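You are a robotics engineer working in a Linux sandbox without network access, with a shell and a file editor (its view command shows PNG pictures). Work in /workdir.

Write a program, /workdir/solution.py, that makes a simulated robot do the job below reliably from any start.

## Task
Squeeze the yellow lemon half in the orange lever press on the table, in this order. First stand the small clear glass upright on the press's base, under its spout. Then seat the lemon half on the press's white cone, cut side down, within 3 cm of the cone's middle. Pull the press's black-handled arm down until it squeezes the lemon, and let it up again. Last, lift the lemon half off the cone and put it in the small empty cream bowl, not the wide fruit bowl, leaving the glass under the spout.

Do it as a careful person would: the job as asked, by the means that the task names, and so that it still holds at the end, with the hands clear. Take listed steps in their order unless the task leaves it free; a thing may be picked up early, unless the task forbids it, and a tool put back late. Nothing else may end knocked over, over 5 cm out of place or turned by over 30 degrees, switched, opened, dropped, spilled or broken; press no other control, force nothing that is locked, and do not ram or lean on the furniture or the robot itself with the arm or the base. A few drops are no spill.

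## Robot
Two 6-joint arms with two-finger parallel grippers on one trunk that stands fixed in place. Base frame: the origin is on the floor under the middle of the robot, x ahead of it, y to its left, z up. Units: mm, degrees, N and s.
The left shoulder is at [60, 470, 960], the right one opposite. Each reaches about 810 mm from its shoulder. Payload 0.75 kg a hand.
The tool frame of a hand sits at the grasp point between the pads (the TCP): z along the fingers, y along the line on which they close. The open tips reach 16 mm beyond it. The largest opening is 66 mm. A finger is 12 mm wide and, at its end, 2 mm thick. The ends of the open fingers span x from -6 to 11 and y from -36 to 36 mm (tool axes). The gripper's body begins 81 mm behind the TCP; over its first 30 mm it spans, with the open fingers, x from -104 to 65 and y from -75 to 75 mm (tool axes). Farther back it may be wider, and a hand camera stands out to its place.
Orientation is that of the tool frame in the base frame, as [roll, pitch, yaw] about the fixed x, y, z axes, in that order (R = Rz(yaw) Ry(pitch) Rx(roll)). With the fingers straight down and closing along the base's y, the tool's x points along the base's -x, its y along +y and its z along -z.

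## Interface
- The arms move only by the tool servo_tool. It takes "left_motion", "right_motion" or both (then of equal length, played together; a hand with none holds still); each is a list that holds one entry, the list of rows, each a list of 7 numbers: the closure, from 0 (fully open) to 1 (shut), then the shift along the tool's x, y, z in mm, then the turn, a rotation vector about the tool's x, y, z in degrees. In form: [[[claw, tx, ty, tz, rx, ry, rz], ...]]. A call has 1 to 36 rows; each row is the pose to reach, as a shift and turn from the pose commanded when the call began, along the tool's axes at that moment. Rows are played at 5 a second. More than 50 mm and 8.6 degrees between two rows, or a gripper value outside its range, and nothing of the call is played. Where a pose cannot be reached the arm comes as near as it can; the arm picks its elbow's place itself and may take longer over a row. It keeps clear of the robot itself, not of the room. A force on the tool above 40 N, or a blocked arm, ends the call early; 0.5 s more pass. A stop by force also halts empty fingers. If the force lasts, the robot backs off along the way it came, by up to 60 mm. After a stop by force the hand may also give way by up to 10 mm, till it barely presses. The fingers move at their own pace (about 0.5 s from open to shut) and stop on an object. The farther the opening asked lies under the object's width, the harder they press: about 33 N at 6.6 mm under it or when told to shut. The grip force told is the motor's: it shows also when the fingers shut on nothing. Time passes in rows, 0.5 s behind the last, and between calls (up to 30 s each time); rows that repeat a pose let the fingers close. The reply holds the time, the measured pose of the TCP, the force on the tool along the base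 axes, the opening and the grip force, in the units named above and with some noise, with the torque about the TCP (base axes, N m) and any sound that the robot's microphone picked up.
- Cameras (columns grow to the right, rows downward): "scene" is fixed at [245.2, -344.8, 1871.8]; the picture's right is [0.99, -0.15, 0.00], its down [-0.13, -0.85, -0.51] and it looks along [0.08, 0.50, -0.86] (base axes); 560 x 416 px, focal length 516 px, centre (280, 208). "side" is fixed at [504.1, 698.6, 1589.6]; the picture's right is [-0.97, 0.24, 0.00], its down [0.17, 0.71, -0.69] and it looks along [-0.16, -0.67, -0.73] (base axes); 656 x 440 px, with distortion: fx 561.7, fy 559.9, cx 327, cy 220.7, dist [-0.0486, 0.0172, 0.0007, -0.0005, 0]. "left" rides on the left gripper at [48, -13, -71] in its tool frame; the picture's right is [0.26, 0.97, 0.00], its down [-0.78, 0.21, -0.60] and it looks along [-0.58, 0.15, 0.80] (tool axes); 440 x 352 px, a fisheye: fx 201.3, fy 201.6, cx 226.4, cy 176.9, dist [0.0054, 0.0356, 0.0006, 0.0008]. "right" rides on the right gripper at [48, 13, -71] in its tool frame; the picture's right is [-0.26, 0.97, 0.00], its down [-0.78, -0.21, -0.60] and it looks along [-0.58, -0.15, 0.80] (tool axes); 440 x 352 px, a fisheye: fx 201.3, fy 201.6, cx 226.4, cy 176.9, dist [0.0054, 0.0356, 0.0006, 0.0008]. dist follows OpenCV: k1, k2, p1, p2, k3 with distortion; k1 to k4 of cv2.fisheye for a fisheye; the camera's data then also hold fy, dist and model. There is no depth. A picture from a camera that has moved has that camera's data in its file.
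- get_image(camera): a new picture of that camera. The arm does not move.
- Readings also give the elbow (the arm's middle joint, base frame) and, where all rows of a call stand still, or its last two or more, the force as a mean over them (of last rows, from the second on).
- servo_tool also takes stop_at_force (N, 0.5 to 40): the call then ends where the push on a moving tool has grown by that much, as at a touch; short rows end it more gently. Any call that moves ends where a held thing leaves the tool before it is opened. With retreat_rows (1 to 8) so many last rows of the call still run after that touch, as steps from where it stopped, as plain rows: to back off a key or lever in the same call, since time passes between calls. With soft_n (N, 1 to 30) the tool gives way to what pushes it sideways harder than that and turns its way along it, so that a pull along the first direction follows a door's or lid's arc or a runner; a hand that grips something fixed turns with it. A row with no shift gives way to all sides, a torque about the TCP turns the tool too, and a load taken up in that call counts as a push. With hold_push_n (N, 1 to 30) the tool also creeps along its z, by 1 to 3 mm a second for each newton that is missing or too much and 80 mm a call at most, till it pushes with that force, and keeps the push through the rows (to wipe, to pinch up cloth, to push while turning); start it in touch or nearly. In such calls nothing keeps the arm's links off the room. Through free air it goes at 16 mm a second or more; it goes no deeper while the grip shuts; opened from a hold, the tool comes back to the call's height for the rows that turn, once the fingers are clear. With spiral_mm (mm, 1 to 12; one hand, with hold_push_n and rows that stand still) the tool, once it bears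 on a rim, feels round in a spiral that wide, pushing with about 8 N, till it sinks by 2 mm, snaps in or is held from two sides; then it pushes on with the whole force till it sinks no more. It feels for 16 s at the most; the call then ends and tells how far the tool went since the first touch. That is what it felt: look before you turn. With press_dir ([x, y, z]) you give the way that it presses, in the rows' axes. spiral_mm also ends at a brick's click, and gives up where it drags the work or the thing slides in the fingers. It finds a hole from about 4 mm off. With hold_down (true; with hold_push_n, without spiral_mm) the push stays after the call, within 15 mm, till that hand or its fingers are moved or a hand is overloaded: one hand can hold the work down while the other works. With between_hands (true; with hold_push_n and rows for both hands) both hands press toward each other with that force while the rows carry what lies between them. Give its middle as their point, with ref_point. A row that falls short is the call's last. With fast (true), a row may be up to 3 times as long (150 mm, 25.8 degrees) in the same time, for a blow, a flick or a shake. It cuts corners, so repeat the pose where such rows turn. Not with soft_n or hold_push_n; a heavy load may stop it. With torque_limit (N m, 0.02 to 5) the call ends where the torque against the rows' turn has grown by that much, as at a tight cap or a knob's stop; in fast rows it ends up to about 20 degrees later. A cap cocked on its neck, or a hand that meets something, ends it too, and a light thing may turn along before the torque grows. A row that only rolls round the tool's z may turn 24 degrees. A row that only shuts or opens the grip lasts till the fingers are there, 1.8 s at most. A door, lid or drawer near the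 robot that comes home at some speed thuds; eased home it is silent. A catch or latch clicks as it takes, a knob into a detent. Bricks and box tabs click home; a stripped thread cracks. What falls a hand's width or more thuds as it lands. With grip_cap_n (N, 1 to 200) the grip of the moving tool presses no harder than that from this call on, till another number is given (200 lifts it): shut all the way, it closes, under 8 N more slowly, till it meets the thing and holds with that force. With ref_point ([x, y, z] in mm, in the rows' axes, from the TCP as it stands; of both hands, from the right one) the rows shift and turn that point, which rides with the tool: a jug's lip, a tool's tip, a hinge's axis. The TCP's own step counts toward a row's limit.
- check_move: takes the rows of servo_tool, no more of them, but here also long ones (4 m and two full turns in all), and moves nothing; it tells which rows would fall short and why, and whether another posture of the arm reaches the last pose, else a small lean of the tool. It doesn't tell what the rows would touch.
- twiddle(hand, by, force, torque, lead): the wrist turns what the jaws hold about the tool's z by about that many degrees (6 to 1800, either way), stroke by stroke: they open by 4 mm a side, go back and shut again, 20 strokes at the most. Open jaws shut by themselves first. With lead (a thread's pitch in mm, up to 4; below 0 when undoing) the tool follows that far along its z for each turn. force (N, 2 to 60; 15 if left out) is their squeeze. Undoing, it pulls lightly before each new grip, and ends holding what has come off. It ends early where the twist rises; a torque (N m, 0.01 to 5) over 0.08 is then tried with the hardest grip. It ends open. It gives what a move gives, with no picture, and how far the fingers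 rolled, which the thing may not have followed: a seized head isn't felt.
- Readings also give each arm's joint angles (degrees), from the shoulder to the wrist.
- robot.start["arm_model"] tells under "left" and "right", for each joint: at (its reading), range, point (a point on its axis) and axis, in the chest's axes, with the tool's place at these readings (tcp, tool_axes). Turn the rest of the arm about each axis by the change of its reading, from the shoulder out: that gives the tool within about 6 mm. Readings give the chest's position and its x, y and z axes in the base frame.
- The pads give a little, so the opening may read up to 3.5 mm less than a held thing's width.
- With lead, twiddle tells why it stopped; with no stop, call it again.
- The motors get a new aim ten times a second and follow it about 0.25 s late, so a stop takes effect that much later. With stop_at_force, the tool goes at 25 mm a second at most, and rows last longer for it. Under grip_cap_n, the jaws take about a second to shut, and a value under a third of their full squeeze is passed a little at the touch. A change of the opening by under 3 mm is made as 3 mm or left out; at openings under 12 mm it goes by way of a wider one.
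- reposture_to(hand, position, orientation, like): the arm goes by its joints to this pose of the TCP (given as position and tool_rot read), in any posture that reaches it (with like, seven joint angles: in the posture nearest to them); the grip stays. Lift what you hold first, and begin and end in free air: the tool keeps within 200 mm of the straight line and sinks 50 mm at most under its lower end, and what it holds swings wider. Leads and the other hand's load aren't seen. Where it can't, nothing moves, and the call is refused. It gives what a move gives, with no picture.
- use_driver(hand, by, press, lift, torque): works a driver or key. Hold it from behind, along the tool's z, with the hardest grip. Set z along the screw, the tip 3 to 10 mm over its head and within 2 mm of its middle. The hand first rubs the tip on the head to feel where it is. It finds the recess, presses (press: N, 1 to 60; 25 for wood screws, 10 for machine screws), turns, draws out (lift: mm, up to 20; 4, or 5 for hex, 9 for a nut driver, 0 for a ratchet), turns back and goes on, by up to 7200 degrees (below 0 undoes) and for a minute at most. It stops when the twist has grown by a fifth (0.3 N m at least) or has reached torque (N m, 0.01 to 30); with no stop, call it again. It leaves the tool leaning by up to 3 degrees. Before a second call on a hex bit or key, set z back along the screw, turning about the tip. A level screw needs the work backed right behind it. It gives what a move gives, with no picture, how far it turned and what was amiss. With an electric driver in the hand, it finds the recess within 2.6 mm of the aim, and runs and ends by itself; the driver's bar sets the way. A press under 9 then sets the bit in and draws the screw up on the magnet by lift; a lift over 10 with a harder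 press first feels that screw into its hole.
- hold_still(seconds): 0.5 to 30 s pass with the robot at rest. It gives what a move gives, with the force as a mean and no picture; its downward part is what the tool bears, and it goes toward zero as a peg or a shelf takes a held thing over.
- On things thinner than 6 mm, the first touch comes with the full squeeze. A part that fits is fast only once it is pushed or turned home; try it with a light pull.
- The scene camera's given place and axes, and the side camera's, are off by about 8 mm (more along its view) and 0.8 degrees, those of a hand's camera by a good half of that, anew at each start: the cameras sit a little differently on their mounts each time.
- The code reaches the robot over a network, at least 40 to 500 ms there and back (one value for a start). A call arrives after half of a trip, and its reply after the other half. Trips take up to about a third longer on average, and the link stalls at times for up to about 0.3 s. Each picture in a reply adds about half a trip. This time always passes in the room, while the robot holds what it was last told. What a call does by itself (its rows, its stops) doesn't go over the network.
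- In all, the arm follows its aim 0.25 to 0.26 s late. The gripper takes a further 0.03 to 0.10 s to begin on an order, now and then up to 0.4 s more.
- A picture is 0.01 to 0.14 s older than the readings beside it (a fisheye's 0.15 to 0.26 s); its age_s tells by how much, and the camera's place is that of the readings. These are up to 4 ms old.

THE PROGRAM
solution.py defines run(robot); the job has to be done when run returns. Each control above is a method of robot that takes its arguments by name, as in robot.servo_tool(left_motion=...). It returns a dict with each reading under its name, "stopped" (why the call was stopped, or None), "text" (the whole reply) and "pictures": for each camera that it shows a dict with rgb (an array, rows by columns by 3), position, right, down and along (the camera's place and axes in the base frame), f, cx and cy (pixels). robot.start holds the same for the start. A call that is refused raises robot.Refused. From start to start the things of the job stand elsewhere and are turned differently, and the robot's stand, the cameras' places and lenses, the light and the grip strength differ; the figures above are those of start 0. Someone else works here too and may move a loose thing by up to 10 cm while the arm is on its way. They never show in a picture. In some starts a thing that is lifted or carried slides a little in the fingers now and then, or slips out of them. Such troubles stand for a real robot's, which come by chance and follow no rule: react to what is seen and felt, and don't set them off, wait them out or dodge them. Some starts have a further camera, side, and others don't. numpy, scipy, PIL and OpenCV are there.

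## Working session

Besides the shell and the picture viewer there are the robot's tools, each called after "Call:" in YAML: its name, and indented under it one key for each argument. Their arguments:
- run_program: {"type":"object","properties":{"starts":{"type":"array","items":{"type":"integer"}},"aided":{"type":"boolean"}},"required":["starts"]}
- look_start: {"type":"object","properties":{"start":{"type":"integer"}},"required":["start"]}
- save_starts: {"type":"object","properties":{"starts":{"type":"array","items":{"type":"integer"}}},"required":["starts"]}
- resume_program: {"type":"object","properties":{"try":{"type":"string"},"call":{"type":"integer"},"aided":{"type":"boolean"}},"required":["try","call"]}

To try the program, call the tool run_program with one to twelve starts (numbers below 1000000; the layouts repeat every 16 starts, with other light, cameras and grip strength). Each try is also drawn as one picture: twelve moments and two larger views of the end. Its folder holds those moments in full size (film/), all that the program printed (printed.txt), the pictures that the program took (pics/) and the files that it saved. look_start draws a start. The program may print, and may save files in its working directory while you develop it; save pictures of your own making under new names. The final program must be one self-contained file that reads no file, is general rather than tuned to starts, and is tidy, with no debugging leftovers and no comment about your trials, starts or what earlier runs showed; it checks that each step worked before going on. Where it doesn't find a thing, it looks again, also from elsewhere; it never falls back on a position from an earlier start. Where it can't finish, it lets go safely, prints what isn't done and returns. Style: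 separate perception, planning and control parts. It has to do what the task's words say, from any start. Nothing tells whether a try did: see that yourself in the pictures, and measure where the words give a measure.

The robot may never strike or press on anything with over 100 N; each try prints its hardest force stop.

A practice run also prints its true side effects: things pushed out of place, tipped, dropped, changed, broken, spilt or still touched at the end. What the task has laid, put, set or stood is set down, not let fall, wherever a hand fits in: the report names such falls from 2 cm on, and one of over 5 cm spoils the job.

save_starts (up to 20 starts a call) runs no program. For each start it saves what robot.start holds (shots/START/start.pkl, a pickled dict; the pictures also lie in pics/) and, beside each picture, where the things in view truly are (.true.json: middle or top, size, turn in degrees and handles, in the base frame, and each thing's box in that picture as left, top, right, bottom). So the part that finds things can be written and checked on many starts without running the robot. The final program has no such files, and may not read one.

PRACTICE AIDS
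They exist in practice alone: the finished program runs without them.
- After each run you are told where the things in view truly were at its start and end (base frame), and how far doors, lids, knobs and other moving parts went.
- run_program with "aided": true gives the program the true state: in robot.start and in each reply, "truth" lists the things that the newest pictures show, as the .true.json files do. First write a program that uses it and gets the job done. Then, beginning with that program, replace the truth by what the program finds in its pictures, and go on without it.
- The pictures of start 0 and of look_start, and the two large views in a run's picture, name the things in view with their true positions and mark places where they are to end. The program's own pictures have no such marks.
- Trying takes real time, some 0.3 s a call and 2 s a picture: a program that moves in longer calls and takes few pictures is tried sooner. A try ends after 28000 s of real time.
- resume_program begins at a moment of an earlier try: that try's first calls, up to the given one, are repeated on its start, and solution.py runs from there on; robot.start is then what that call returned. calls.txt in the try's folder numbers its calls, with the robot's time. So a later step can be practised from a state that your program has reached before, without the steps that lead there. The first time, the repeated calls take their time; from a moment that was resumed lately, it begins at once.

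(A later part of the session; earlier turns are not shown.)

View /workdir/runs/041_start4033/film.png

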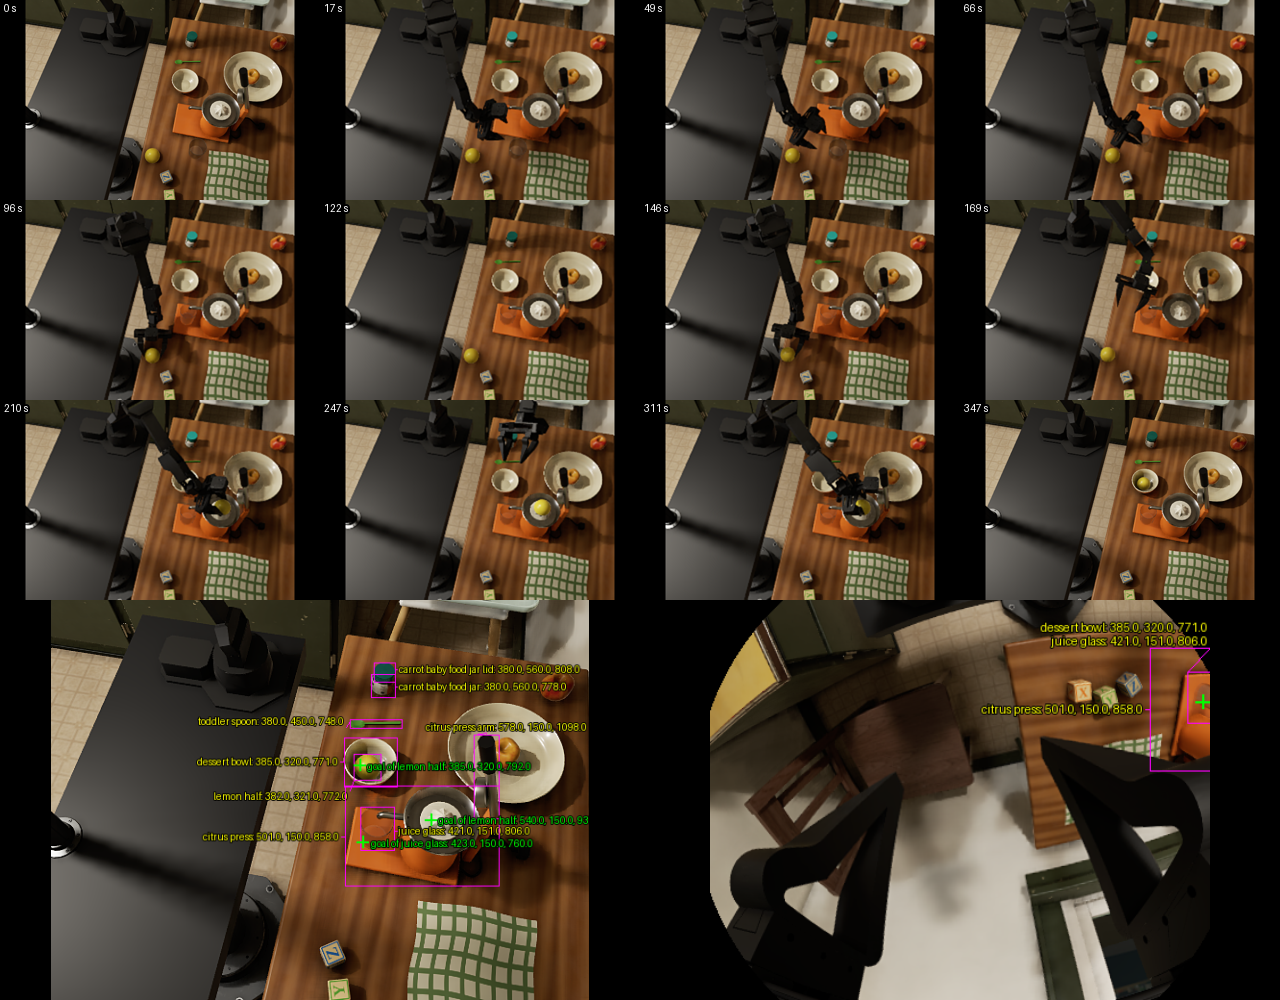

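```bash
cd /workdir && md5sum runs/041_start40*/solution.py | awk '{print $1}' | sort | uniq -c; ls runs | tail -20
```

```text
     12 0f0bf5c1894bf07aadbf0501739063ee
038_start4022
039_start4005
039_start4021
039_start4022
040_start438
040_start446
040_start449
040_start452
041_start4024
041_start4025
041_start4026
041_start4027
041_start4028
041_start4029
041_start4030
041_start4031
041_start4032
041_start4033
041_start4034
041_start4035
```

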